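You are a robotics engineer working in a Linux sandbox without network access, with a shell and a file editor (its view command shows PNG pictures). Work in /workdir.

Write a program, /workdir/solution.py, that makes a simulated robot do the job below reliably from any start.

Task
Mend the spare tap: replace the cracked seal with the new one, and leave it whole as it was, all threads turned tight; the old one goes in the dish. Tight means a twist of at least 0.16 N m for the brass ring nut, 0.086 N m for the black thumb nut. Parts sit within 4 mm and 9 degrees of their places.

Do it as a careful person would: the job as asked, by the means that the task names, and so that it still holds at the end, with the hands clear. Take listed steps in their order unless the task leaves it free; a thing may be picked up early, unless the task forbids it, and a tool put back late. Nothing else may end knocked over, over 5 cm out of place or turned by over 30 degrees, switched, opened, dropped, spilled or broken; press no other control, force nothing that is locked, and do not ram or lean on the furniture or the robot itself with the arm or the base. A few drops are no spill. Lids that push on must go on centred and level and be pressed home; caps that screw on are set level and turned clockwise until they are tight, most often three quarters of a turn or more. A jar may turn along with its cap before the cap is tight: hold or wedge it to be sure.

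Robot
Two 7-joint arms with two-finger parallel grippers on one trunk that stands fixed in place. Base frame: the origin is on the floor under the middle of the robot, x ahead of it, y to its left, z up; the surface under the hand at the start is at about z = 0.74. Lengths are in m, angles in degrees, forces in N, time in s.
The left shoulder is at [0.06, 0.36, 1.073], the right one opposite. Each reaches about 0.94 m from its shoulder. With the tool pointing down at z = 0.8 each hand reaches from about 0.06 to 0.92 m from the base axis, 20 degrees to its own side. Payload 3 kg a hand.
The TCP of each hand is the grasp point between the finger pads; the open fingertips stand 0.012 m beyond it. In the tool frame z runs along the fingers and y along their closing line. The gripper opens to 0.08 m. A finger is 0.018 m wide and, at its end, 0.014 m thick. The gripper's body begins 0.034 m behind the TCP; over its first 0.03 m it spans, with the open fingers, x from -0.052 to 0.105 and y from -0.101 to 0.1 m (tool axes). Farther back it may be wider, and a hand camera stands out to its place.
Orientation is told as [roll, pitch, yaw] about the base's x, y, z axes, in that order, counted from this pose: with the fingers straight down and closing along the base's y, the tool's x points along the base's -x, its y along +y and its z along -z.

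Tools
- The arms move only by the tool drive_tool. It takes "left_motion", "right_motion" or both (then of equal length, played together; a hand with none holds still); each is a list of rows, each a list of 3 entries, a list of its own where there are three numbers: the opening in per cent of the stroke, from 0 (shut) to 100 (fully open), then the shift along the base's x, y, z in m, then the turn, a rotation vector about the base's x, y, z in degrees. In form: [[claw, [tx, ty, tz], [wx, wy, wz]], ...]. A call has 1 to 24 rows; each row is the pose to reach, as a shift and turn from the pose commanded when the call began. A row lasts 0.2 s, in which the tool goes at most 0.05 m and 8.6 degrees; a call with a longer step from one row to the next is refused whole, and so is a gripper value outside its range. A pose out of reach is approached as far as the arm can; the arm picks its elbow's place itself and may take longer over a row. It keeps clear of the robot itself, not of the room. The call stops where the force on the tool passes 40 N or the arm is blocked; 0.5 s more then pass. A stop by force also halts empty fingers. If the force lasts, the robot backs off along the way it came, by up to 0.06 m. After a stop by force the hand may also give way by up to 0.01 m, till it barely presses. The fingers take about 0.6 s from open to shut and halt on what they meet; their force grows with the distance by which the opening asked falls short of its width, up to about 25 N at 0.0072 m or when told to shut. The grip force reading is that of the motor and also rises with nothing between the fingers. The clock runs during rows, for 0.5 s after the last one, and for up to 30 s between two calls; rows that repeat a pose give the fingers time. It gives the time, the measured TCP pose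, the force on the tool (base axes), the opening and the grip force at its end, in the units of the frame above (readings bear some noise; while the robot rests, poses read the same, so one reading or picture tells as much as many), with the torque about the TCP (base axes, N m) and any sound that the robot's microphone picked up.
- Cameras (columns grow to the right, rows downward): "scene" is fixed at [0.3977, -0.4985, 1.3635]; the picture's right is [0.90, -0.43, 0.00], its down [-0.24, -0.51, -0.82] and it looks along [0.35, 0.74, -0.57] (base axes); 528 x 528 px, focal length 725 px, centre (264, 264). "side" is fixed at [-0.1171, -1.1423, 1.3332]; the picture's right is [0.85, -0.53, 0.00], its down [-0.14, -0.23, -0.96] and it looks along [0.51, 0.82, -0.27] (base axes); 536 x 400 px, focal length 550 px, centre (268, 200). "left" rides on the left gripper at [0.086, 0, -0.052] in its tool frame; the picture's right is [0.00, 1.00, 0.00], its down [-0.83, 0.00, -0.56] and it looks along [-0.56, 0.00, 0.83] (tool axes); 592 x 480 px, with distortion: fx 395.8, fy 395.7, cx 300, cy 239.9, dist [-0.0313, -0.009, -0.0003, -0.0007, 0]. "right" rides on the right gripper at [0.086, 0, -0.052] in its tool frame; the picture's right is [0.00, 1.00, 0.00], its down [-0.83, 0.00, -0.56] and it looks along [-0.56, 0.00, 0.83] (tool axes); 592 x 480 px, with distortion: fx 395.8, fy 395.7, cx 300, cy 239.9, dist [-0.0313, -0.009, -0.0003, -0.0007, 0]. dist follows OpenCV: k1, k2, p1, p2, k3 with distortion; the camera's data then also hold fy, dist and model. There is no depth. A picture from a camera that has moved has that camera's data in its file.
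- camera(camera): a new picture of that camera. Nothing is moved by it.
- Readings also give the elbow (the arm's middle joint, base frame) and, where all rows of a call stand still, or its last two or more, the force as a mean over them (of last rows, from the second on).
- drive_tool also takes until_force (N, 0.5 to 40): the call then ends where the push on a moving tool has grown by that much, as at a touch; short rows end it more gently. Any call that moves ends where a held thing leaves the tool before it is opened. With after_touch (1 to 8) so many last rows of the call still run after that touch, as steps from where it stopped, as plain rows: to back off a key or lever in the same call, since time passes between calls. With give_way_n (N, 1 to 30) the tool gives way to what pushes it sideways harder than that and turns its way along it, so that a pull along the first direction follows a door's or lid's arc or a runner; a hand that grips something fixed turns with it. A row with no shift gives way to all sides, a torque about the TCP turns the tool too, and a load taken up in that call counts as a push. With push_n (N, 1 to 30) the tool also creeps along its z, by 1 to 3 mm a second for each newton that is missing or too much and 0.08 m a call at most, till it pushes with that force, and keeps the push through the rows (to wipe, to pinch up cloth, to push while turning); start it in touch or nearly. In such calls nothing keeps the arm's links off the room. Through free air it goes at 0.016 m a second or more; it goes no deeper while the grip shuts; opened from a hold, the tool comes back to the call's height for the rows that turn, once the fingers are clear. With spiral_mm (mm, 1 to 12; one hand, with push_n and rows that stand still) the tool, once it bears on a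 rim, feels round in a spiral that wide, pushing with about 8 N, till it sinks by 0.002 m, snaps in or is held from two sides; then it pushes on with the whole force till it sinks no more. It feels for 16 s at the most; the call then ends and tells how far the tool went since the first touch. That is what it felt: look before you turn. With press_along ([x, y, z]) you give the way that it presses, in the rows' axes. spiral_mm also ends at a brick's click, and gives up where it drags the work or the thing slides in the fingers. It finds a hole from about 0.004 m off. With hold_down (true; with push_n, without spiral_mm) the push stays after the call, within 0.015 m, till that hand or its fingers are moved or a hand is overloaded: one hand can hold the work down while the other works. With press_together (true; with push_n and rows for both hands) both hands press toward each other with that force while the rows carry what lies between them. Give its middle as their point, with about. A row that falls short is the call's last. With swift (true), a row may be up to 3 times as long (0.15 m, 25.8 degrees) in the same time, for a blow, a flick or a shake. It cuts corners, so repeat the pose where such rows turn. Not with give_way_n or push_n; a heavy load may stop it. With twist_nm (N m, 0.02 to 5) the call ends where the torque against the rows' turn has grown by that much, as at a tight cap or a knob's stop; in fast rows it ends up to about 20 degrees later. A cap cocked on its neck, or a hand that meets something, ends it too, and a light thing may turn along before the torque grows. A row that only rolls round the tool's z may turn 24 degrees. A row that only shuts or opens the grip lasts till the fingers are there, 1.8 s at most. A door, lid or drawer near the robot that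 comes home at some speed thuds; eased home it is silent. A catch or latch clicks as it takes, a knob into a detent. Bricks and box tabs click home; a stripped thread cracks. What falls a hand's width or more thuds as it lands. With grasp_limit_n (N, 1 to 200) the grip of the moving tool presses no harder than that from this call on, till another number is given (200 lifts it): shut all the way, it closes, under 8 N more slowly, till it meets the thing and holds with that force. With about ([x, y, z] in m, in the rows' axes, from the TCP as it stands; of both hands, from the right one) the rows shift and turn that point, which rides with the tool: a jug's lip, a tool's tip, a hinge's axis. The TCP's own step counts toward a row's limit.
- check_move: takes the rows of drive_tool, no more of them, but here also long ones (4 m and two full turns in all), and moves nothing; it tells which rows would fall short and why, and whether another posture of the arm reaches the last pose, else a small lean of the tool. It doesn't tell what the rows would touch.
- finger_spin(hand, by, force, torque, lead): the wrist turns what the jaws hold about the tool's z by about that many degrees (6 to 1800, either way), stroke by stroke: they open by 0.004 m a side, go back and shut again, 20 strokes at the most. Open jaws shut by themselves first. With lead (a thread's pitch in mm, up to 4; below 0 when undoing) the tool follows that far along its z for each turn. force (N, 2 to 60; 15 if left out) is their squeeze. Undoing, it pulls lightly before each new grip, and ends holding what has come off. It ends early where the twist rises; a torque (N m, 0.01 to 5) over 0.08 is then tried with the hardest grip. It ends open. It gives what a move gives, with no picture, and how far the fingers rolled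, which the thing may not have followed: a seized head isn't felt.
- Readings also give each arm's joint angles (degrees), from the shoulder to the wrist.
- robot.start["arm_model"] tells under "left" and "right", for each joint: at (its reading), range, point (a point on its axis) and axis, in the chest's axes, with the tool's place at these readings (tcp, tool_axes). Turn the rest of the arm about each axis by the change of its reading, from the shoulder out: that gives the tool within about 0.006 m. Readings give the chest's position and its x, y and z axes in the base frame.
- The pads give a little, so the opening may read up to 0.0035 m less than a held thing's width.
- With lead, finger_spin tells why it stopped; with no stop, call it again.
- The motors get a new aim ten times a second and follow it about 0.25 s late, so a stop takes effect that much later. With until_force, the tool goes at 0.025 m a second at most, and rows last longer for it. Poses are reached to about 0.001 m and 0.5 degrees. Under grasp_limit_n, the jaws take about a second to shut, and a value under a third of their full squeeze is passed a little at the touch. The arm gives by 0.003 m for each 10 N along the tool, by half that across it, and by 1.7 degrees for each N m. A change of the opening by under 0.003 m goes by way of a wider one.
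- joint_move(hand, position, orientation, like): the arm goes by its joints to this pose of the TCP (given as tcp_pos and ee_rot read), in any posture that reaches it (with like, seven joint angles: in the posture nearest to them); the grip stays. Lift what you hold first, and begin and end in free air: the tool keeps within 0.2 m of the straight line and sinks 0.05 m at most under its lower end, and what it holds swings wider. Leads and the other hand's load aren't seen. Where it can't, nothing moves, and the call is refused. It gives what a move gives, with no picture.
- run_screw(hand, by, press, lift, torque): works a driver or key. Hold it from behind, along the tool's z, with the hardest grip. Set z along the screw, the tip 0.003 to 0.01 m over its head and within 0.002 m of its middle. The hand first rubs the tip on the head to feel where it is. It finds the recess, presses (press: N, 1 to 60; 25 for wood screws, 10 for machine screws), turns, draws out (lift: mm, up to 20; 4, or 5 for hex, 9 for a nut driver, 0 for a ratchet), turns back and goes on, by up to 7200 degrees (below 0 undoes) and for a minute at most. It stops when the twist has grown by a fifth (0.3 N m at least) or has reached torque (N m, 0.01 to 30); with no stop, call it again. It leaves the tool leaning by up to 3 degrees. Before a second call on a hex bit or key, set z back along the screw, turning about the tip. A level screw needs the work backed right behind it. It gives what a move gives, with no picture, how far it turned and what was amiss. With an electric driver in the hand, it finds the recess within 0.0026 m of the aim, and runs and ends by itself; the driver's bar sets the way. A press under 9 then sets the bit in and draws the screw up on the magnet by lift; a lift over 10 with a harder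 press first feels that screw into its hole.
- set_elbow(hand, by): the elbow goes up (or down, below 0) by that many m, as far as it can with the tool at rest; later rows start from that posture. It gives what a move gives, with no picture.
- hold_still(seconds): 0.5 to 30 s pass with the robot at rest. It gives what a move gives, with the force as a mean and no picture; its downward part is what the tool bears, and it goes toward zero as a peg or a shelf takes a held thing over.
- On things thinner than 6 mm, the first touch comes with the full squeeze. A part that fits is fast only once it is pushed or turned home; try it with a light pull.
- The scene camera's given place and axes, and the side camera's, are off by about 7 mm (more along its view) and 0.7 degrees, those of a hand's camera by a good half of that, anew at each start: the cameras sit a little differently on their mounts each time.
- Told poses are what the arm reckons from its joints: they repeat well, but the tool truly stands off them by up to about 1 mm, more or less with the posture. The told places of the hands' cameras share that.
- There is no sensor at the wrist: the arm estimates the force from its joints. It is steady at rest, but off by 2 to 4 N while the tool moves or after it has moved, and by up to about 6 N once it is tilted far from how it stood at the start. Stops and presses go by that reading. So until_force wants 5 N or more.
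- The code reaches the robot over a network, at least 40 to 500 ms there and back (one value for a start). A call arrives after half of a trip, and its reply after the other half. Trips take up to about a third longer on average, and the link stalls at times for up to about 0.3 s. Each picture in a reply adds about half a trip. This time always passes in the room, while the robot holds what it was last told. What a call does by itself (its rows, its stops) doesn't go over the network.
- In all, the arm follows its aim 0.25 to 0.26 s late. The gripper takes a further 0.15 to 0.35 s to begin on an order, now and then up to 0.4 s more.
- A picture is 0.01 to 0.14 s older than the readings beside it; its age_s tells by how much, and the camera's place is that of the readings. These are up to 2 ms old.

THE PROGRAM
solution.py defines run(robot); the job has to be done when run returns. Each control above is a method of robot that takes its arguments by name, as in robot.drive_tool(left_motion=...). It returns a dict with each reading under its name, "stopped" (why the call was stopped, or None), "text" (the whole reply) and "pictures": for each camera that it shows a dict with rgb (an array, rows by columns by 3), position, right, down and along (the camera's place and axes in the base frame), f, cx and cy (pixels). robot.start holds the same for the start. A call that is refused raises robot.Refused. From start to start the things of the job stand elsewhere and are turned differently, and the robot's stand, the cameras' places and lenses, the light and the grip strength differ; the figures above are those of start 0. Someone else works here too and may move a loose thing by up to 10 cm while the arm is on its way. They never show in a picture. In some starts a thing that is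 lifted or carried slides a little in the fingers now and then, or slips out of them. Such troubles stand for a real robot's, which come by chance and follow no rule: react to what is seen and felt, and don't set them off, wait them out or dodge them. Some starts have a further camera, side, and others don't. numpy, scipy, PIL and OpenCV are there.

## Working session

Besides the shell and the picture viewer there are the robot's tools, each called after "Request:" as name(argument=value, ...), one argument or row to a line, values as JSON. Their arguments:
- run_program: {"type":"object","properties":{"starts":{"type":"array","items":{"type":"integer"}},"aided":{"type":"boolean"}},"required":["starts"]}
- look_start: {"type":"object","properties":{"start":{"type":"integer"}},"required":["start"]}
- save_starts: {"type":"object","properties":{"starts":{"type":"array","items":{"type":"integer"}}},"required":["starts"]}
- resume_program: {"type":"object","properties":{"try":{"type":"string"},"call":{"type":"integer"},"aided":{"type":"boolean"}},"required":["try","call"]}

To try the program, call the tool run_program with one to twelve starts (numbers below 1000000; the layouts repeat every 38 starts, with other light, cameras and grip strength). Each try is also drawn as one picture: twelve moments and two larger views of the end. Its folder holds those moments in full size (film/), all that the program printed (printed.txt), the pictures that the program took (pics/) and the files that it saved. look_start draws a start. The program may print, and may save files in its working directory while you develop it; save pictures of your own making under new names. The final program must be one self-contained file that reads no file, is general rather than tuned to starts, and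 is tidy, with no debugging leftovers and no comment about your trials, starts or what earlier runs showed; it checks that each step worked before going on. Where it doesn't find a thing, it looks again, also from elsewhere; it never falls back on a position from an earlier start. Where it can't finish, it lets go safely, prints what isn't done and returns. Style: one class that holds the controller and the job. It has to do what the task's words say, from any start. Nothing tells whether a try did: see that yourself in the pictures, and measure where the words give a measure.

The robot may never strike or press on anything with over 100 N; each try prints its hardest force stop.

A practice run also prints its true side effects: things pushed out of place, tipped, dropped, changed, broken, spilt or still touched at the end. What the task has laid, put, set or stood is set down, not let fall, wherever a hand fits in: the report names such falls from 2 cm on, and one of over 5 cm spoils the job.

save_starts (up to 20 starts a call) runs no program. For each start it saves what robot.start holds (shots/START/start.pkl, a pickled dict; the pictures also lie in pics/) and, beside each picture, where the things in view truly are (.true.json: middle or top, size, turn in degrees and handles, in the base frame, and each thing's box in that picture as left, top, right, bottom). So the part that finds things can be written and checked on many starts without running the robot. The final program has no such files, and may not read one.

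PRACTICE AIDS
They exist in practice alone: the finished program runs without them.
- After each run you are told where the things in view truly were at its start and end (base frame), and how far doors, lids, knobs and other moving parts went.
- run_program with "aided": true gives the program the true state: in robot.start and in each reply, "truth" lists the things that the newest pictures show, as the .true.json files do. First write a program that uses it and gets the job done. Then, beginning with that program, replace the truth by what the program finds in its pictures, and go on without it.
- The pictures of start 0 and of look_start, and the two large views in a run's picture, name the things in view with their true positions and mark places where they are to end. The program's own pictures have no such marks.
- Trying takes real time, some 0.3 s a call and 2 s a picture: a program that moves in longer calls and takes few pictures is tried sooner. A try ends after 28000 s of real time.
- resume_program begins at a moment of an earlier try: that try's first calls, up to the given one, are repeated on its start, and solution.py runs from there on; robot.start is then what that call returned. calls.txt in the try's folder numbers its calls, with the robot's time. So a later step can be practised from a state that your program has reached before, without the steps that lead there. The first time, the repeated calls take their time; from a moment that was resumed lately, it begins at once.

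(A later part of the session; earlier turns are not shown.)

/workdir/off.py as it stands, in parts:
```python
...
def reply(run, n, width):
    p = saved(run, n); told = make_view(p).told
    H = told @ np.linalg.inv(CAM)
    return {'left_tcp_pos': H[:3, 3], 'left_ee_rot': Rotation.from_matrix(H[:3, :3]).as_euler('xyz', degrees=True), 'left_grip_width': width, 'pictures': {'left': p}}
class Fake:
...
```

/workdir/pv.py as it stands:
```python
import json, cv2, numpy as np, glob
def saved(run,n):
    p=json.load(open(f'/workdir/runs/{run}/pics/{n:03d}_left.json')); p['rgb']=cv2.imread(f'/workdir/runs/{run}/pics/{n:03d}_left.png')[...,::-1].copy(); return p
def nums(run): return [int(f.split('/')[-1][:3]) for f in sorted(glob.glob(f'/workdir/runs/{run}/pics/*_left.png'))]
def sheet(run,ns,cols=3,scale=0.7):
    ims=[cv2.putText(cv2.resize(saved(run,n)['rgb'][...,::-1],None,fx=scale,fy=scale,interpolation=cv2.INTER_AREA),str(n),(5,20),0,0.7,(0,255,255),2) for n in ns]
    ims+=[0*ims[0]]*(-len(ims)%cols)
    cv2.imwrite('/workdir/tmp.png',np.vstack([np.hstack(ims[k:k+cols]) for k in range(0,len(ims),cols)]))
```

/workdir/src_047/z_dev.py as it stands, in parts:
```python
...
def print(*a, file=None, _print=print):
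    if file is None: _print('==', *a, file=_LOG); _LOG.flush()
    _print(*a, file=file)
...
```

Request:
run_program(
  starts=[332,333,334,335,336,337,338,339,340,341,342,343],
)

```text
start 332: the program ran to its end; ended at 1445 s after 314 calls; force stops 0; side effects: none; picture: runs/047_start332/film.png
truly, at the start (base frame, m): new seal middle [0.699, 0.073, 0.744], turned 106.0 degrees; swivel spout middle [0.759, 0.063, 0.814], turned -125.0 degrees; chrome handle middle [0.761, 0.115, 0.858], turned -90.0 degrees; brass ring nut middle [0.795, 0.115, 0.832], turned -90.0 degrees; chrome dome middle [0.795, 0.115, 0.845], turned -90.0 degrees; black thumb nut middle [0.795, 0.115, 0.871], turned -90.0 degrees; cracked seal middle [0.795, 0.115, 0.775], turned -90.0 degrees; dish inside top [0.666, 0.21, 0.744], turned -127.0 degrees; short siphon middle [0.76, -0.17, 0.827], turned -90.0 degrees; dish middle [0.666, 0.21, 0.751], turned -127.0 degrees; air valve middle [0.64, -0.19, 0.756], turned -90.0 degrees; wooden valve holder middle [0.64, -0.19, 0.748], turned -90.0 degrees; wooden siphon holder middle [0.76, -0.17, 0.77], turned -90.0 degrees; pump chamber middle [0.725, -0.27, 0.764], turned -90.0 degrees; neck gasket middle [0.635, -0.285, 0.747], turned -90.0 degrees
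truly, at the end (base frame, m): new seal middle [0.795, 0.115, 0.776], turned 88.0 degrees; swivel spout middle [0.758, 0.064, 0.813], turned -126.0 degrees; chrome handle middle [0.761, 0.115, 0.858], turned -91.0 degrees; brass ring nut middle [0.795, 0.115, 0.832], turned 29.0 degrees; chrome dome middle [0.795, 0.115, 0.845], turned -90.0 degrees; black thumb nut middle [0.795, 0.115, 0.871], turned -27.0 degrees; cracked seal middle [0.664, 0.21, 0.748], turned -128.0 degrees; dish inside top [0.666, 0.21, 0.744], turned -126.0 degrees; dish middle [0.666, 0.21, 0.751], turned -126.0 degrees; flask spout middle [0.616, -0.405, 0.751], turned -170.0 degrees; neck gasket middle [0.635, -0.285, 0.747], turned -90.0 degrees; small pump flask middle [0.76, -0.423, 0.817], turned -90.0 degrees
truly, parts that move: door lever turns from 0 (shut) to 40 (open) degrees: -0 at the start, -0 to -0 on the way, -0 at the end
find the tap
plan where to lay the parts
take off the thumb nut
take off the handle
take off the dome
take off the ring nut
take off the spout
clear round the tap
take off the old seal
put the old seal in the dish
fit the new seal
fit the spout
fit the ring nut
fit the dome
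fit the handle
fit the thumb nut
see that the old seal is still in the dish
The tap is mended.

start 333: the program ran to its end; ended at 1373 s after 310 calls; force stops 0; side effects: none; picture: runs/047_start333/film.png
truly, at the start (base frame, m): new seal middle [0.674, 0.149, 0.744], turned 85.0 degrees; swivel spout middle [0.759, 0.063, 0.814], turned -125.0 degrees; chrome handle middle [0.761, 0.115, 0.858], turned -90.0 degrees; brass ring nut middle [0.795, 0.115, 0.832], turned -90.0 degrees; chrome dome middle [0.795, 0.115, 0.845], turned -90.0 degrees; black thumb nut middle [0.795, 0.115, 0.871], turned -90.0 degrees; cracked seal middle [0.795, 0.115, 0.775], turned -90.0 degrees; dish inside top [0.737, 0.279, 0.744], turned -81.0 degrees; short siphon middle [0.76, -0.17, 0.827], turned -90.0 degrees; air valve middle [0.64, -0.19, 0.756], turned -90.0 degrees; wooden valve holder middle [0.64, -0.19, 0.748], turned -90.0 degrees; neck gasket middle [0.635, -0.285, 0.747], turned -90.0 degrees; pump chamber middle [0.725, -0.27, 0.764], turned -90.0 degrees; wooden siphon holder middle [0.76, -0.17, 0.77], turned -90.0 degrees; flask spout middle [0.616, -0.405, 0.751], turned -170.0 degrees; small pump flask middle [0.76, -0.423, 0.817], turned -90.0 degrees
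truly, at the end (base frame, m): new seal middle [0.795, 0.115, 0.776], turned 44.0 degrees; swivel spout middle [0.758, 0.064, 0.813], turned -126.0 degrees; chrome handle middle [0.761, 0.115, 0.858], turned -91.0 degrees; brass ring nut middle [0.795, 0.115, 0.832], turned 30.0 degrees; chrome dome middle [0.795, 0.115, 0.845], turned -95.0 degrees; black thumb nut middle [0.795, 0.115, 0.871], turned -22.0 degrees; cracked seal middle [0.74, 0.282, 0.748], turned 137.0 degrees; dish inside top [0.737, 0.28, 0.744], turned -81.0 degrees; dish middle [0.737, 0.28, 0.751], turned -81.0 degrees; flask spout middle [0.616, -0.405, 0.751], turned -170.0 degrees; neck gasket middle [0.635, -0.285, 0.747], turned -90.0 degrees; small pump flask middle [0.76, -0.423, 0.817], turned -90.0 degrees
truly, parts that move: door lever turns from 0 (shut) to 40 (open) degrees: -0 at the start, -0 to -0 on the way, -0 at the end
find the tap
plan where to lay the parts
take off the thumb nut
take off the handle
take off the dome
take off the ring nut
take off the spout
clear round the tap
take off the old seal
put the old seal in the dish
fit the new seal
fit the spout
fit the ring nut
fit the dome
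fit the handle
fit the thumb nut
see that the old seal is still in the dish
The tap is mended.

start 334: the program ran to its end; ended at 1339 s after 330 calls; force stops 0; side effects: none; picture: runs/047_start334/film.png
truly, at the start (base frame, m): new seal middle [0.623, 0.156, 0.744], turned 33.0 degrees; swivel spout middle [0.759, 0.113, 0.814], turned -125.0 degrees; chrome handle middle [0.761, 0.165, 0.858], turned -90.0 degrees; brass ring nut middle [0.795, 0.165, 0.832], turned -90.0 degrees; chrome dome middle [0.795, 0.165, 0.845], turned -90.0 degrees; black thumb nut middle [0.795, 0.165, 0.871], turned -90.0 degrees; cracked seal middle [0.795, 0.165, 0.775], turned -90.0 degrees; dish inside top [0.682, 0.302, 0.744], turned -84.0 degrees; short siphon middle [0.76, -0.12, 0.827], turned -90.0 degrees; dish middle [0.682, 0.302, 0.751], turned -84.0 degrees; air valve middle [0.64, -0.14, 0.756], turned -90.0 degrees; door lever middle [0.489, 0.822, 1.021], turned to -0.0 degrees (shut 0.0, open 40.0); wooden valve holder middle [0.64, -0.14, 0.748], turned -90.0 degrees
truly, at the end (base frame, m): new seal middle [0.795, 0.165, 0.776], turned 29.0 degrees; swivel spout middle [0.758, 0.113, 0.813], turned -125.0 degrees; chrome handle middle [0.761, 0.165, 0.858], turned -91.0 degrees; brass ring nut middle [0.795, 0.165, 0.832], turned -152.0 degrees; chrome dome middle [0.795, 0.165, 0.845], turned -96.0 degrees; black thumb nut middle [0.795, 0.165, 0.871], turned -14.0 degrees; cracked seal middle [0.686, 0.303, 0.748], turned 102.0 degrees; dish inside top [0.682, 0.302, 0.744], turned -83.0 degrees; dish middle [0.682, 0.302, 0.751], turned -83.0 degrees; flask spout middle [0.616, -0.355, 0.751], turned -170.0 degrees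; red plunger middle [0.645, -0.56, 0.752], turned -90.0 degrees; small pump flask middle [0.76, -0.373, 0.817], turned -90.0 degrees; pump bellows middle [0.71, -0.48, 0.76], turned -90.0 degrees
truly, parts that move: door lever turns from 0 (shut) to 40 (open) degrees: -0 at the start, -0 to -0 on the way, -0 at the end
find the tap
plan where to lay the parts
take off the thumb nut
take off the handle
take off the dome
take off the ring nut
take off the spout
clear round the tap
take off the old seal
put the old seal in the dish
  the fingers shut at 0 mm, not on the old seal
fit the new seal
fit the spout
fit the ring nut
fit the dome
fit the handle
fit the thumb nut
see that the old seal is still in the dish
The tap is mended.

start 335: the program ran to its end; ended at 1408 s after 299 calls; force stops 0; side effects: none; picture: runs/047_start335/film.png
truly, at the start (base frame, m): new seal middle [0.676, 0.159, 0.744], turned -115.0 degrees; swivel spout middle [0.759, 0.063, 0.814], turned -125.0 degrees; chrome handle middle [0.761, 0.115, 0.858], turned -90.0 degrees; brass ring nut middle [0.795, 0.115, 0.832], turned -90.0 degrees; chrome dome middle [0.795, 0.115, 0.845], turned -90.0 degrees; black thumb nut middle [0.795, 0.115, 0.871], turned -90.0 degrees; cracked seal middle [0.795, 0.115, 0.775], turned -90.0 degrees; dish inside top [0.65, 0.008, 0.744], turned -74.0 degrees; short siphon middle [0.76, -0.17, 0.827], turned -90.0 degrees; air valve middle [0.64, -0.19, 0.756], turned -90.0 degrees; door lever middle [0.489, 0.772, 1.021], turned to -0.0 degrees (shut 0.0, open 40.0); wooden valve holder middle [0.64, -0.19, 0.748], turned -90.0 degrees; dish middle [0.65, 0.008, 0.751], turned -74.0 degrees; neck gasket middle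 [0.635, -0.285, 0.747], turned -90.0 degrees
truly, at the end (base frame, m): new seal middle [0.795, 0.115, 0.776], turned -116.0 degrees; swivel spout middle [0.759, 0.063, 0.813], turned -125.0 degrees; chrome handle middle [0.761, 0.115, 0.858], turned -91.0 degrees; brass ring nut middle [0.795, 0.115, 0.832], turned 29.0 degrees; chrome dome middle [0.795, 0.115, 0.845], turned -96.0 degrees; cracked seal middle [0.653, 0.01, 0.748], turned 112.0 degrees; dish inside top [0.65, 0.008, 0.744], turned -74.0 degrees; flask spout middle [0.616, -0.405, 0.751], turned -170.0 degrees; neck gasket middle [0.635, -0.285, 0.747], turned -90.0 degrees; small pump flask middle [0.76, -0.423, 0.817], turned -90.0 degrees
truly, parts that move: door lever turns from 0 (shut) to 40 (open) degrees: -0 at the start, -0 to -0 on the way, -0 at the end
find the tap
plan where to lay the parts
take off the thumb nut
take off the handle
take off the dome
take off the ring nut
take off the spout
clear round the tap
take off the old seal
put the old seal in the dish
fit the new seal
fit the spout
fit the ring nut
fit the dome
fit the handle
fit the thumb nut
see that the old seal is still in the dish
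The tap is mended.

start 336: the program ran to its end; ended at 1338 s after 304 calls; force stops 0; side effects: none; picture: runs/047_start336/film.png
truly, at the start (base frame, m): new seal middle [0.63, 0.006, 0.744], turned 24.0 degrees; swivel spout middle [0.759, 0.063, 0.814], turned -125.0 degrees; chrome handle middle [0.761, 0.115, 0.858], turned -90.0 degrees; brass ring nut middle [0.795, 0.115, 0.832], turned -90.0 degrees; chrome dome middle [0.795, 0.115, 0.845], turned -90.0 degrees; black thumb nut middle [0.795, 0.115, 0.871], turned -90.0 degrees; cracked seal middle [0.795, 0.115, 0.775], turned -90.0 degrees; dish inside top [0.701, 0.277, 0.744], turned -58.0 degrees; short siphon middle [0.76, -0.17, 0.827], turned -90.0 degrees; air valve middle [0.64, -0.19, 0.756], turned -90.0 degrees; dish middle [0.701, 0.277, 0.751], turned -58.0 degrees; wooden valve holder middle [0.64, -0.19, 0.748], turned -90.0 degrees; neck gasket middle [0.635, -0.285, 0.747], turned -90.0 degrees; pump chamber middle [0.725, -0.27, 0.764], turned -90.0 degrees; wooden siphon holder middle [0.76, -0.17, 0.77], turned -90.0 degrees; flask spout middle [0.616, -0.405, 0.751], turned -170.0 degrees
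truly, at the end (base frame, m): new seal middle [0.795, 0.115, 0.776], turned 19.0 degrees; swivel spout middle [0.759, 0.063, 0.813], turned -125.0 degrees; chrome handle middle [0.761, 0.115, 0.858], turned -91.0 degrees; brass ring nut middle [0.795, 0.115, 0.832], turned 29.0 degrees; chrome dome middle [0.795, 0.115, 0.845], turned -95.0 degrees; black thumb nut middle [0.795, 0.115, 0.871], turned -25.0 degrees; cracked seal middle [0.702, 0.279, 0.748], turned 115.0 degrees; dish inside top [0.701, 0.277, 0.744], turned -58.0 degrees; dish middle [0.701, 0.277, 0.751], turned -58.0 degrees; flask spout middle [0.616, -0.405, 0.751], turned -170.0 degrees; neck gasket middle [0.635, -0.285, 0.747], turned -90.0 degrees; small pump flask middle [0.76, -0.424, 0.817], turned -90.0 degrees
find the tap
plan where to lay the parts
take off the thumb nut
take off the handle
take off the dome
take off the ring nut
take off the spout
clear round the tap
take off the old seal
put the old seal in the dish
fit the new seal
fit the spout
fit the ring nut
fit the dome
fit the handle
fit the thumb nut
see that the old seal is still in the dish
The tap is mended.

start 337: the program ran to its end; ended at 1288 s after 310 calls; force stops 0; side effects: none; picture: runs/047_start337/film.png
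truly, at the start (base frame, m): new seal middle [0.661, 0.064, 0.744], turned -135.0 degrees; swivel spout middle [0.759, 0.063, 0.814], turned -125.0 degrees; chrome handle middle [0.761, 0.115, 0.858], turned -90.0 degrees; brass ring nut middle [0.795, 0.115, 0.832], turned -90.0 degrees; chrome dome middle [0.795, 0.115, 0.845], turned -90.0 degrees; black thumb nut middle [0.795, 0.115, 0.871], turned -90.0 degrees; cracked seal middle [0.795, 0.115, 0.775], turned -90.0 degrees; dish inside top [0.682, 0.193, 0.744], turned -115.0 degrees; short siphon middle [0.76, -0.17, 0.827], turned -90.0 degrees; air valve middle [0.64, -0.19, 0.756], turned -90.0 degrees; wooden valve holder middle [0.64, -0.19, 0.748], turned -90.0 degrees; neck gasket middle [0.635, -0.285, 0.747], turned -90.0 degrees; wooden siphon holder middle [0.76, -0.17, 0.77], turned -90.0 degrees; pump chamber middle [0.725, -0.27, 0.764], turned -90.0 degrees; dish middle [0.682, 0.193, 0.751], turned -115.0 degrees
truly, at the end (base frame, m): new seal middle [0.795, 0.115, 0.776], turned -163.0 degrees; swivel spout middle [0.758, 0.064, 0.813], turned -126.0 degrees; chrome handle middle [0.761, 0.115, 0.858], turned -91.0 degrees; brass ring nut middle [0.795, 0.115, 0.832], turned 90.0 degrees; chrome dome middle [0.795, 0.115, 0.845], turned -84.0 degrees; black thumb nut middle [0.795, 0.115, 0.871], turned -23.0 degrees; cracked seal middle [0.68, 0.193, 0.748], turned -113.0 degrees; dish inside top [0.682, 0.193, 0.744], turned -115.0 degrees; dish middle [0.682, 0.193, 0.751], turned -115.0 degrees; flask spout middle [0.616, -0.405, 0.751], turned -170.0 degrees; neck gasket middle [0.635, -0.285, 0.747], turned -90.0 degrees; small pump flask middle [0.76, -0.423, 0.817],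 turned -90.0 degrees
truly, parts that move: door lever turns from 0 (shut) to 40 (open) degrees: -0 at the start, -0 to -0 on the way, -0 at the end
find the tap
plan where to lay the parts
take off the thumb nut
take off the handle
take off the dome
take off the ring nut
take off the spout
clear round the tap
take off the old seal
put the old seal in the dish
fit the new seal
fit the spout
fit the ring nut
fit the dome
fit the handle
fit the thumb nut
see that the old seal is still in the dish
The tap is mended.

start 338: the program ran to its end; ended at 1273 s after 296 calls; force stops 0; side effects: none; picture: runs/047_start338/film.png
truly, at the start (base frame, m): new seal middle [0.734, -0.047, 0.744], turned -87.0 degrees; swivel spout middle [0.759, 0.063, 0.814], turned -125.0 degrees; chrome handle middle [0.761, 0.115, 0.858], turned -90.0 degrees; brass ring nut middle [0.795, 0.115, 0.832], turned -90.0 degrees; chrome dome middle [0.795, 0.115, 0.845], turned -90.0 degrees; black thumb nut middle [0.795, 0.115, 0.871], turned -90.0 degrees; cracked seal middle [0.795, 0.115, 0.775], turned -90.0 degrees; dish inside top [0.796, 0.272, 0.744], turned -88.0 degrees; short siphon middle [0.76, -0.17, 0.827], turned -90.0 degrees; air valve middle [0.64, -0.19, 0.756], turned -90.0 degrees; wooden valve holder middle [0.64, -0.19, 0.748], turned -90.0 degrees; neck gasket middle [0.635, -0.285, 0.747], turned -90.0 degrees; pump chamber middle [0.725, -0.27, 0.764], turned -90.0 degrees; door lever middle [0.489, 0.772, 1.021], turned to -0.0 degrees (shut 0.0, open 40.0); wooden siphon holder middle [0.76, -0.17, 0.77], turned -90.0 degrees; flask spout middle [0.616, -0.405, 0.751], turned -170.0 degrees
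truly, at the end (base frame, m): new seal middle [0.795, 0.115, 0.776], turned -87.0 degrees; swivel spout middle [0.759, 0.063, 0.813], turned -125.0 degrees; chrome handle middle [0.761, 0.115, 0.858], turned -90.0 degrees; brass ring nut middle [0.795, 0.115, 0.832], turned 29.0 degrees; chrome dome middle [0.795, 0.115, 0.845], turned -90.0 degrees; black thumb nut middle [0.795, 0.115, 0.871], turned -36.0 degrees; cracked seal middle [0.796, 0.27, 0.748], turned -82.0 degrees; dish inside top [0.796, 0.272, 0.744], turned -88.0 degrees; flask spout middle [0.616, -0.405, 0.751], turned -170.0 degrees; dish middle [0.796, 0.272, 0.751], turned -88.0 degrees; neck gasket middle [0.635, -0.285, 0.747], turned -90.0 degrees; small pump flask middle [0.76, -0.424, 0.817], turned -90.0 degrees
truly, parts that move: door lever turns from 0 (shut) to 40 (open) degrees: -0 at the start, -0 to -0 on the way, -0 at the end
find the tap
plan where to lay the parts
take off the thumb nut
take off the handle
take off the dome
take off the ring nut
take off the spout
clear round the tap
take off the old seal
put the old seal in the dish
fit the new seal
fit the spout
fit the ring nut
fit the dome
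fit the handle
fit the thumb nut
see that the old seal is still in the dish
The tap is mended.

start 339: the program ran to its end; ended at 1362 s after 317 calls; force stops 0; side effects: none; picture: runs/047_start339/film.png
truly, at the start (base frame, m): new seal middle [0.647, -0.066, 0.744], turned -63.0 degrees; swivel spout middle [0.759, 0.063, 0.814], turned -125.0 degrees; chrome handle middle [0.761, 0.115, 0.858], turned -90.0 degrees; brass ring nut middle [0.795, 0.115, 0.832], turned -90.0 degrees; chrome dome middle [0.795, 0.115, 0.845], turned -90.0 degrees; black thumb nut middle [0.795, 0.115, 0.871], turned -90.0 degrees; cracked seal middle [0.795, 0.115, 0.775], turned -90.0 degrees; dish inside top [0.715, 0.303, 0.744], turned -113.0 degrees; short siphon middle [0.76, -0.17, 0.827], turned -90.0 degrees; air valve middle [0.64, -0.19, 0.756], turned -90.0 degrees; wooden valve holder middle [0.64, -0.19, 0.748], turned -90.0 degrees; neck gasket middle [0.635, -0.285, 0.747], turned -90.0 degrees; dish middle [0.715, 0.303, 0.751], turned -113.0 degrees; pump chamber middle [0.725, -0.27, 0.764], turned -90.0 degrees; wooden siphon holder middle [0.76, -0.17, 0.77], turned -90.0 degrees; flask spout middle [0.616, -0.405, 0.751], turned -170.0 degrees
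truly, at the end (base frame, m): new seal middle [0.795, 0.115, 0.776], turned -54.0 degrees; swivel spout middle [0.758, 0.063, 0.813], turned -126.0 degrees; chrome handle middle [0.761, 0.115, 0.858], turned -90.0 degrees; brass ring nut middle [0.795, 0.115, 0.832], turned 29.0 degrees; chrome dome middle [0.795, 0.115, 0.845], turned -79.0 degrees; black thumb nut middle [0.795, 0.115, 0.871], turned -26.0 degrees; cracked seal middle [0.717, 0.303, 0.748], turned 64.0 degrees; dish inside top [0.715, 0.303, 0.744], turned -113.0 degrees; dish middle [0.715, 0.303, 0.751], turned -113.0 degrees; flask spout middle [0.616, -0.405, 0.751], turned -170.0 degrees; neck gasket middle [0.635, -0.285, 0.747], turned -90.0 degrees; small pump flask middle [0.76, -0.424, 0.817], turned -90.0 degrees
truly, parts that move: door lever turns from 0 (shut) to 40 (open) degrees: -0 at the start, -0 to -0 on the way, -0 at the end
find the tap
plan where to lay the parts
take off the thumb nut
take off the handle
take off the dome
take off the ring nut
take off the spout
clear round the tap
take off the old seal
put the old seal in the dish
fit the new seal
fit the spout
fit the ring nut
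fit the dome
fit the handle
fit the thumb nut
see that the old seal is still in the dish
The tap is mended.

start 340: the program ran to its end; ended at 1110 s after 269 calls; force stops 0; side effects: none; picture: runs/047_start340/film.png
truly, at the start (base frame, m): new seal middle [0.676, 0.146, 0.744], turned 136.0 degrees; swivel spout middle [0.809, 0.163, 0.814], turned -125.0 degrees; chrome handle middle [0.811, 0.215, 0.858], turned -90.0 degrees; brass ring nut middle [0.845, 0.215, 0.832], turned -90.0 degrees; chrome dome middle [0.845, 0.215, 0.845], turned -90.0 degrees; black thumb nut middle [0.845, 0.215, 0.871], turned -90.0 degrees; cracked seal middle [0.845, 0.215, 0.775], turned -90.0 degrees; dish inside top [0.714, 0.284, 0.744], turned -83.0 degrees; short siphon middle [0.81, -0.07, 0.827], turned -90.0 degrees; air valve middle [0.69, -0.09, 0.756], turned -90.0 degrees; pump chamber middle [0.775, -0.17, 0.764], turned -90.0 degrees; wooden valve holder middle [0.69, -0.09, 0.748], turned -90.0 degrees; neck gasket middle [0.685, -0.185, 0.747], turned -90.0 degrees; small pump flask middle [0.81, -0.324, 0.817], turned -90.0 degrees; wooden siphon holder middle [0.81, -0.07, 0.77], turned -90.0 degrees; dish middle [0.714, 0.284, 0.751], turned -83.0 degrees
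truly, at the end (base frame, m): new seal middle [0.845, 0.215, 0.776], turned 110.0 degrees; swivel spout middle [0.808, 0.163, 0.813], turned -125.0 degrees; chrome handle middle [0.759, 0.375, 0.746], turned -90.0 degrees; brass ring nut middle [0.845, 0.215, 0.832], turned 29.0 degrees; chrome dome middle [0.845, 0.215, 0.845], turned -81.0 degrees; black thumb nut middle [0.844, 0.375, 0.747], turned -35.0 degrees; cracked seal middle [0.717, 0.286, 0.748], turned 95.0 degrees; dish inside top [0.714, 0.284, 0.744], turned -83.0 degrees; dish middle [0.714, 0.284, 0.751], turned -83.0 degrees; flask spout middle [0.666, -0.305, 0.751], turned -170.0 degrees
truly, parts that move: door lever turns from 0 (shut) to 40 (open) degrees: -0 at the start, -0 to -0 on the way, -0 at the end
find the tap
plan where to lay the parts
take off the thumb nut
take off the handle
take off the dome
take off the ring nut
take off the spout
clear round the tap
take off the old seal
put the old seal in the dish
fit the new seal
fit the spout
fit the ring nut
fit the dome
fit the handle
  the hand did not get there: out of reach
  the hand did not get there: out of reach
  the hand did not get there: out of reach
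  the hand did not get there: out of reach
  the hand did not get there: out of reach
  the hand did not get there: out of reach
Not done: fit the handle; fit the thumb nut; see that the old seal is still in the dish

start 341: the program ran to its end; ended at 1442 s after 310 calls; force stops 0; side effects: none; picture: runs/047_start341/film.png
truly, at the start (base frame, m): new seal middle [0.682, -0.033, 0.744], turned 84.0 degrees; swivel spout middle [0.759, 0.063, 0.814], turned -125.0 degrees; chrome handle middle [0.761, 0.115, 0.858], turned -90.0 degrees; brass ring nut middle [0.795, 0.115, 0.832], turned -90.0 degrees; chrome dome middle [0.795, 0.115, 0.845], turned -90.0 degrees; black thumb nut middle [0.795, 0.115, 0.871], turned -90.0 degrees; cracked seal middle [0.795, 0.115, 0.775], turned -90.0 degrees; dish inside top [0.678, 0.259, 0.744], turned -57.0 degrees; short siphon middle [0.76, -0.17, 0.827], turned -90.0 degrees; air valve middle [0.64, -0.19, 0.756], turned -90.0 degrees; wooden siphon holder middle [0.76, -0.17, 0.77], turned -90.0 degrees; wooden valve holder middle [0.64, -0.19, 0.748], turned -90.0 degrees; pump chamber middle [0.725, -0.27, 0.764], turned -90.0 degrees; neck gasket middle [0.635, -0.285, 0.747], turned -90.0 degrees; flask leaflet middle [0.957, -0.245, 0.883], turned -90.0 degrees; small pump flask middle [0.76, -0.423, 0.817], turned -90.0 degrees
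truly, at the end (base frame, m): new seal middle [0.795, 0.115, 0.776], turned 98.0 degrees; swivel spout middle [0.758, 0.063, 0.813], turned -125.0 degrees; chrome handle middle [0.761, 0.115, 0.858], turned -91.0 degrees; brass ring nut middle [0.795, 0.115, 0.832], turned 29.0 degrees; chrome dome middle [0.795, 0.115, 0.845], turned -95.0 degrees; black thumb nut middle [0.795, 0.115, 0.871], turned -24.0 degrees; cracked seal middle [0.677, 0.256, 0.748], turned -53.0 degrees; dish inside top [0.678, 0.259, 0.744], turned -57.0 degrees; dish middle [0.678, 0.259, 0.751], turned -57.0 degrees; flask spout middle [0.616, -0.405, 0.751], turned -170.0 degrees; neck gasket middle [0.635, -0.285, 0.747], turned -90.0 degrees; small pump flask middle [0.76, -0.423, 0.817], turned -90.0 degrees
truly, parts that move: door lever turns from 0 (shut) to 40 (open) degrees: -0 at the start, -0 to -0 on the way, -0 at the end
find the tap
plan where to lay the parts
take off the thumb nut
take off the handle
take off the dome
take off the ring nut
take off the spout
clear round the tap
take off the old seal
put the old seal in the dish
fit the new seal
fit the spout
fit the ring nut
fit the dome
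fit the handle
fit the thumb nut
see that the old seal is still in the dish
The tap is mended.

start 342: the program ran to its end; ended at 1476 s after 318 calls; force stops 0; side effects: none; picture: runs/047_start342/film.png
truly, at the start (base frame, m): new seal middle [0.781, -0.02, 0.744], turned -22.0 degrees; swivel spout middle [0.759, 0.063, 0.814], turned -125.0 degrees; chrome handle middle [0.761, 0.115, 0.858], turned -90.0 degrees; brass ring nut middle [0.795, 0.115, 0.832], turned -90.0 degrees; chrome dome middle [0.795, 0.115, 0.845], turned -90.0 degrees; black thumb nut middle [0.795, 0.115, 0.871], turned -90.0 degrees; cracked seal middle [0.795, 0.115, 0.775], turned -90.0 degrees; dish inside top [0.776, 0.255, 0.744], turned -88.0 degrees; short siphon middle [0.76, -0.17, 0.827], turned -90.0 degrees; air valve middle [0.64, -0.19, 0.756], turned -90.0 degrees; wooden valve holder middle [0.64, -0.19, 0.748], turned -90.0 degrees; neck gasket middle [0.635, -0.285, 0.747], turned -90.0 degrees; pump chamber middle [0.725, -0.27, 0.764], turned -90.0 degrees; wooden siphon holder middle [0.76, -0.17, 0.77], turned -90.0 degrees; flask spout middle [0.616, -0.405, 0.751], turned -170.0 degrees; small pump flask middle [0.76, -0.424, 0.817], turned -90.0 degrees
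truly, at the end (base frame, m): new seal middle [0.795, 0.115, 0.776], turned -63.0 degrees; swivel spout middle [0.758, 0.063, 0.813], turned -126.0 degrees; chrome handle middle [0.761, 0.115, 0.858], turned -91.0 degrees; brass ring nut middle [0.795, 0.115, 0.832], turned 30.0 degrees; chrome dome middle [0.795, 0.115, 0.845], turned -90.0 degrees; black thumb nut middle [0.795, 0.115, 0.871], turned -34.0 degrees; cracked seal middle [0.774, 0.254, 0.748], turned -91.0 degrees; dish inside top [0.776, 0.255, 0.744], turned -88.0 degrees; flask spout middle [0.616, -0.405, 0.751], turned -170.0 degrees; dish middle [0.776, 0.255, 0.751], turned -88.0 degrees; neck gasket middle [0.635, -0.285, 0.747], turned -90.0 degrees; small pump flask middle [0.76, -0.424, 0.817], turned -90.0 degrees
truly, parts that move: door lever turns from 0 (shut) to 40 (open) degrees: -0 at the start, -0 to -0 on the way, -0 at the end
find the tap
plan where to lay the parts
take off the thumb nut
take off the handle
take off the dome
take off the ring nut
take off the spout
clear round the tap
take off the old seal
put the old seal in the dish
fit the new seal
fit the spout
fit the ring nut
fit the dome
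fit the handle
fit the thumb nut
see that the old seal is still in the dish
The tap is mended.

start 343: the program ran to its end; ended at 1433 s after 318 calls; force stops 0; side effects: none; picture: runs/047_start343/film.png
truly, at the start (base frame, m): new seal middle [0.685, 0.039, 0.744], turned -109.0 degrees; swivel spout middle [0.759, 0.063, 0.814], turned -125.0 degrees; chrome handle middle [0.761, 0.115, 0.858], turned -90.0 degrees; brass ring nut middle [0.795, 0.115, 0.832], turned -90.0 degrees; chrome dome middle [0.795, 0.115, 0.845], turned -90.0 degrees; black thumb nut middle [0.795, 0.115, 0.871], turned -90.0 degrees; cracked seal middle [0.795, 0.115, 0.775], turned -90.0 degrees; dish inside top [0.705, 0.261, 0.744], turned -68.0 degrees; short siphon middle [0.76, -0.17, 0.827], turned -90.0 degrees; air valve middle [0.64, -0.19, 0.756], turned -90.0 degrees; wooden valve holder middle [0.64, -0.19, 0.748], turned -90.0 degrees; neck gasket middle [0.635, -0.285, 0.747], turned -90.0 degrees; door lever middle [0.489, 0.772, 1.021], turned to -0.0 degrees (shut 0.0, open 40.0); pump chamber middle [0.725, -0.27, 0.764], turned -90.0 degrees
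truly, at the end (base frame, m): new seal middle [0.795, 0.115, 0.776], turned -109.0 degrees; swivel spout middle [0.759, 0.063, 0.813], turned -125.0 degrees; chrome handle middle [0.761, 0.115, 0.858], turned -90.0 degrees; brass ring nut middle [0.795, 0.115, 0.832], turned -153.0 degrees; chrome dome middle [0.795, 0.115, 0.845], turned -85.0 degrees; black thumb nut middle [0.795, 0.115, 0.871], turned -23.0 degrees; cracked seal middle [0.708, 0.264, 0.748], turned 106.0 degrees; dish inside top [0.705, 0.261, 0.744], turned -68.0 degrees; dish middle [0.705, 0.261, 0.751], turned -68.0 degrees; flask spout middle [0.616, -0.405, 0.751], turned -170.0 degrees; neck gasket middle [0.635, -0.285, 0.747], turned -90.0 degrees; small pump flask middle [0.76, -0.423, 0.817], turned -90.0 degrees
truly, parts that move: door lever turns from 0 (shut) to 40 (open) degrees: -0 at the start, -0 to -0 on the way, -0 at the end
find the tap
plan where to lay the parts
take off the thumb nut
take off the handle
take off the dome
take off the ring nut
take off the spout
clear round the tap
take off the old seal
put the old seal in the dish
fit the new seal
fit the spout
fit the ring nut
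fit the dome
fit the handle
fit the thumb nut
see that the old seal is still in the dish
The tap is mended.
```

View /workdir/runs/047_start335/film.png

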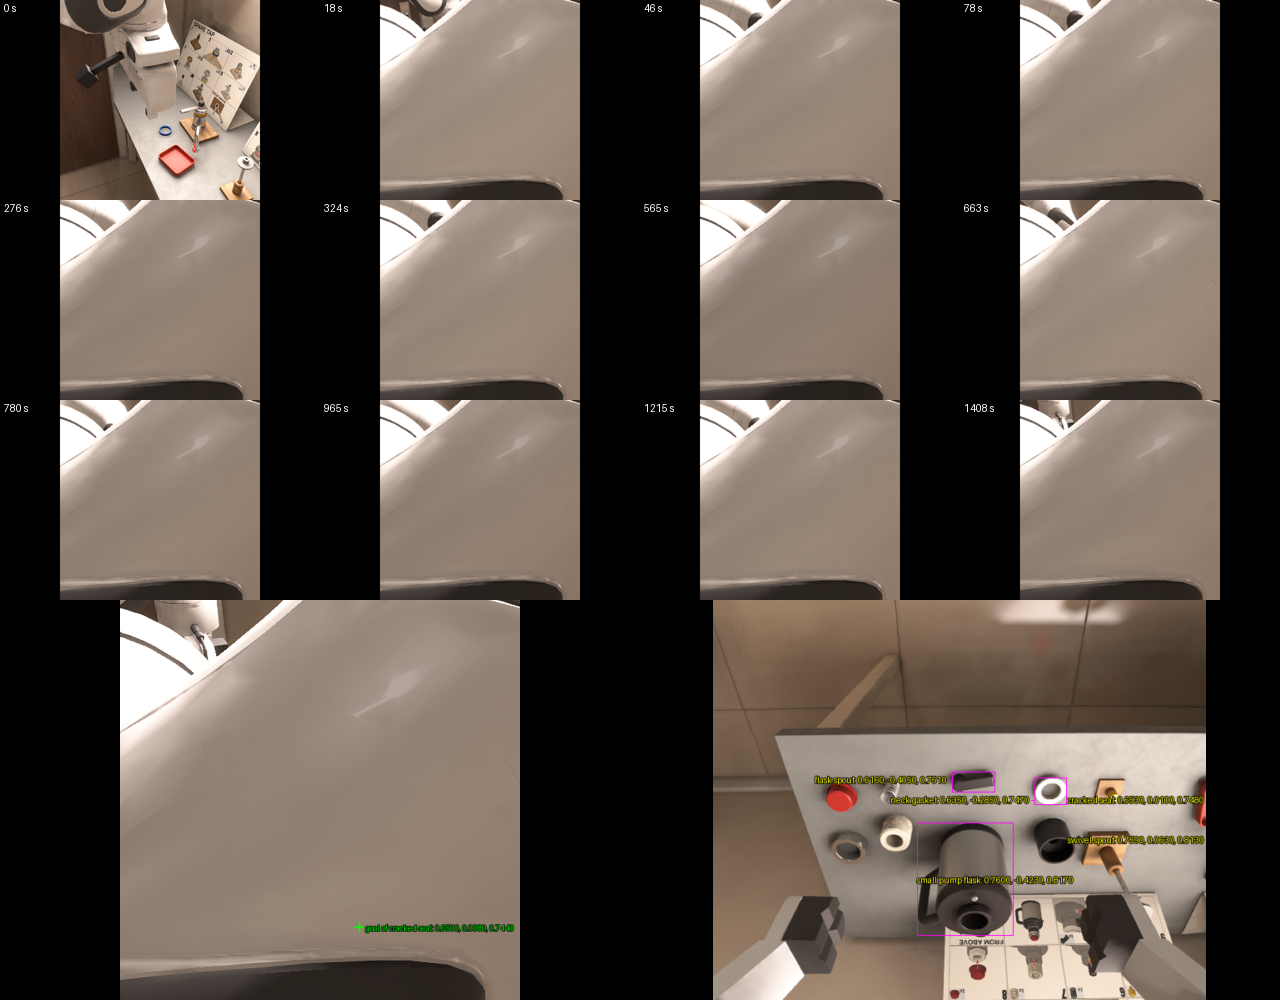

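View /workdir/runs/047_start340/film.png

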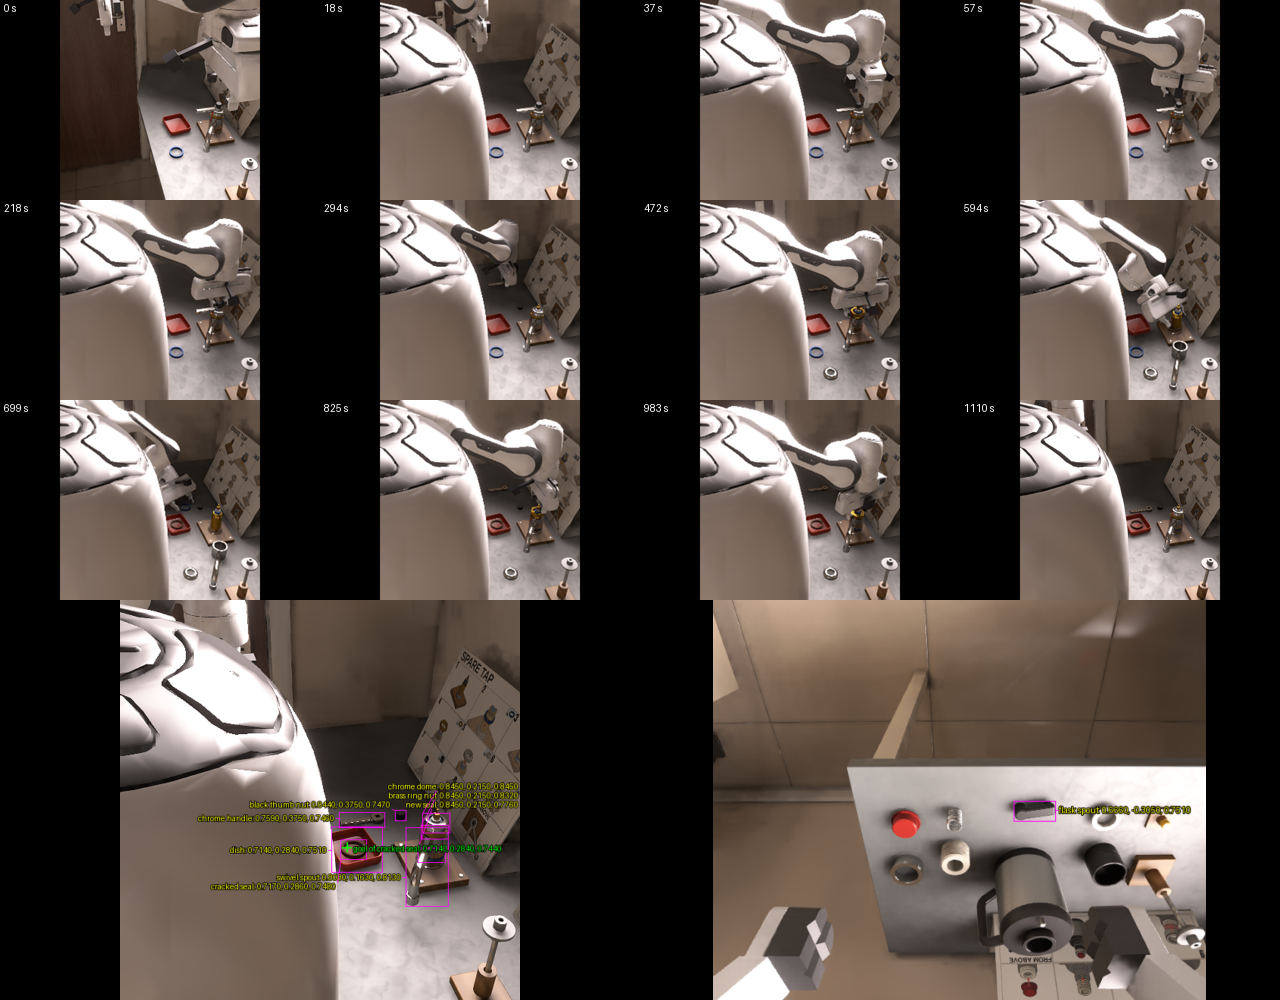

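```bash
cd /workdir; tail -48 runs/047_start340/calls.txt | cut -c1-260; python3 -c "
from pv import *; print(nums('047_start340')); print(nums('047_start335')[-6:])"; cat kin.py
```

```text
222 1009.0 s drive_tool
223 1011.4 s drive_tool
224 1013.3 s drive_tool
225 1014.4 s drive_tool
226 1018.7 s drive_tool
227 1019.0 s camera
228 1020.5 s drive_tool
229 1023.0 s drive_tool
230 1028.6 s drive_tool
231 1034.1 s drive_tool
232 1035.3 s drive_tool
233 1035.6 s camera
234 1037.1 s drive_tool
235 1038.5 s drive_tool
236 1038.7 s camera
237 1043.3 s drive_tool
238 1043.6 s camera
239 1045.4 s drive_tool
240 1047.8 s drive_tool
241 1049.6 s drive_tool
242 1050.8 s drive_tool
243 1055.0 s drive_tool
244 1055.3 s camera
245 1056.9 s drive_tool
246 1058.0 s drive_tool
247 1059.2 s drive_tool
248 1062.8 s drive_tool
249 1066.2 s drive_tool
250 1067.4 s drive_tool
251 1070.9 s drive_tool
252 1071.8 s drive_tool
253 1074.9 s drive_tool
254 1075.9 s drive_tool
255 1079.5 s drive_tool
256 1080.5 s drive_tool
257 1083.8 s drive_tool
258 1084.8 s drive_tool
259 1090.5 s drive_tool
260 1090.8 s camera
261 1092.3 s drive_tool
262 1094.7 s drive_tool
263 1095.8 s drive_tool
264 1097.2 s drive_tool
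265 1097.5 s camera
266 1099.3 s drive_tool
267 1104.5 s drive_tool
268 1105.8 s drive_tool
269 1110.0 s drive_tool
[0, 4, 7, 9, 11, 14, 17, 19, 22, 25, 27, 30, 32, 42, 54, 60, 62, 69, 74, 76, 83, 89, 91, 103, 108, 110, 117, 122, 125, 133, 138, 141, 149, 151, 157, 158, 161, 167, 172, 174, 181, 187, 191, 194, 200, 206, 209, 212, 218, 223, 231, 243, 250, 252, 258, 265, 268, 270, 276, 293, 298]
[294, 305, 322, 326, 328, 329]
import numpy as np, pickle
from scipy.spatial.transform import Rotation as Rot
from scipy.optimize import least_squares
DOWN = np.diag([-1.0, 1.0, -1.0])
st=pickle.load(open('/workdir/shots/1/start.pkl','rb'))
M=st['arm_model']['left']; chest=np.array(st['chest position'])
AT=np.array(M['at']); RG=np.array(M['range']); PT=np.array(M['point']); AX=np.array(M['axis']); AX/=np.linalg.norm(AX,axis=1)[:,None]
def fk(q):
    R=np.eye(3); t=np.zeros(3); J=[]
    Rs=Rot.from_rotvec(AX*np.radians(np.array(q)-AT)[:,None]).as_matrix()
    for i in range(7):
        J.append((R@PT[i]+t+chest,R@AX[i]))
        t=t+R@(PT[i]-Rs[i]@PT[i]); R=R@Rs[i]
    return R@np.array(M['tcp'])+t+chest, R@np.array(M['tool_axes']).T, J
def lean(heading,tilt):
    "fingers point along heading; camera side up"
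    return (Rot.from_euler('z',heading+180,degrees=True)*Rot.from_euler('y',tilt,degrees=True)).as_matrix()
def ik(p,R,q0,w=0.002):
    def f(q):
        pp,RR,_=fk(q)
        return np.r_[(pp-p)*100,Rot.from_matrix(RR@(R@DOWN).T).as_rotvec()*20,w*(q-q0)*np.array([.3,.3,1,.3,.3,.3,.1])]
    r=least_squares(f,np.clip(q0,RG[:,0]+6,RG[:,1]-6),bounds=(RG[:,0]+5,RG[:,1]-5))
    return r.x,np.linalg.norm(r.fun[:6])
if __name__=='__main__':
    np.set_printoptions(precision=0,suppress=True,linewidth=150)
    print((lean(0,50)@DOWN).round(2).tolist())
    for p in ([0.795,0.115,0.785],[0.845,0.215,0.785],[0.795,0.215,0.89],[0.78,0.35,0.756],[0.68,0.15,0.756]):
        for h in (-90,-60,-40,-20,0,20,40,60,90):
            q,e=ik(np.array(p),lean(h,50),np.array([15,45,0,90,0,20,(h-180+15) if h>-50 else h+195.]))
            print(p,h,q,round(e,2))
```

```bash
cd /workdir && cat > u25.py <<'E'
from off import *
from pv import *
import glob,json
for run in ('047_start340',):
    for n in nums(run)[-10:]:
        r=reply(run,n,0); print(n,np.round(r['left_tcp_pos']*1e3),np.round(r['left_ee_rot']))
a=[saved('047_start335',n)['rgb'] for n in nums('047_start335')[-4:-1]]+[saved('047_start340',n)['rgb'] for n in nums('047_start340')[-3:]]
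cv2.imwrite('v/a.png',cv2.resize(np.vstack([np.hstack(a[:3]),np.hstack(a[3:])])[...,::-1],None,fx=0.75,fy=0.75,interpolation=cv2.INTER_AREA))
E
python3 u25.py; ls runs/047_start340 runs/047_start340/film; ls runs/047_start340/pics | tail -8; grep -c camera runs/047_start340/calls.txt; sed -n 1,8p runs/047_start340/calls.txt
```

```text
243 [845. 217. 872.] [ 0.  0. -0.]
250 [845. 217. 920.] [-0. -0. 58.]
252 [695.  47. 828.] [  -0.   -0. -105.]
258 [845. 217. 908.] [ 0. -0. -0.]
265 [845. 216. 851.] [ 0. -1. -0.]
268 [844. 216. 920.] [-0. -0. -0.]
270 [825. 537. 829.] [-0. -0. -1.]
276 [844. 217. 909.] [-0. -0. -0.]
293 [795. 376. 784.] [-0.  5. -1.]
298 [794. 376. 830.] [ 0.  9. -1.]
runs/047_start340:
calls.txt
film
film.png
pics
printed.txt
solution.py

runs/047_start340/film:
00_0s.png
01_18s.png
02_37s.png
03_57s.png
04_218s.png
05_294s.png
06_472s.png
07_594s.png
08_699s.png
09_825s.png
10_983s.png
11_1110s.png
270_left.json
270_left.png
276_left.json
276_left.png
293_left.json
293_left.png
298_left.json
298_left.png
60
1 2.7 s drive_tool
2 5.2 s drive_tool
3 5.5 s camera
4 12.9 s drive_tool
5 13.2 s camera
6 15.3 s drive_tool
7 15.6 s camera
8 17.8 s drive_tool
```

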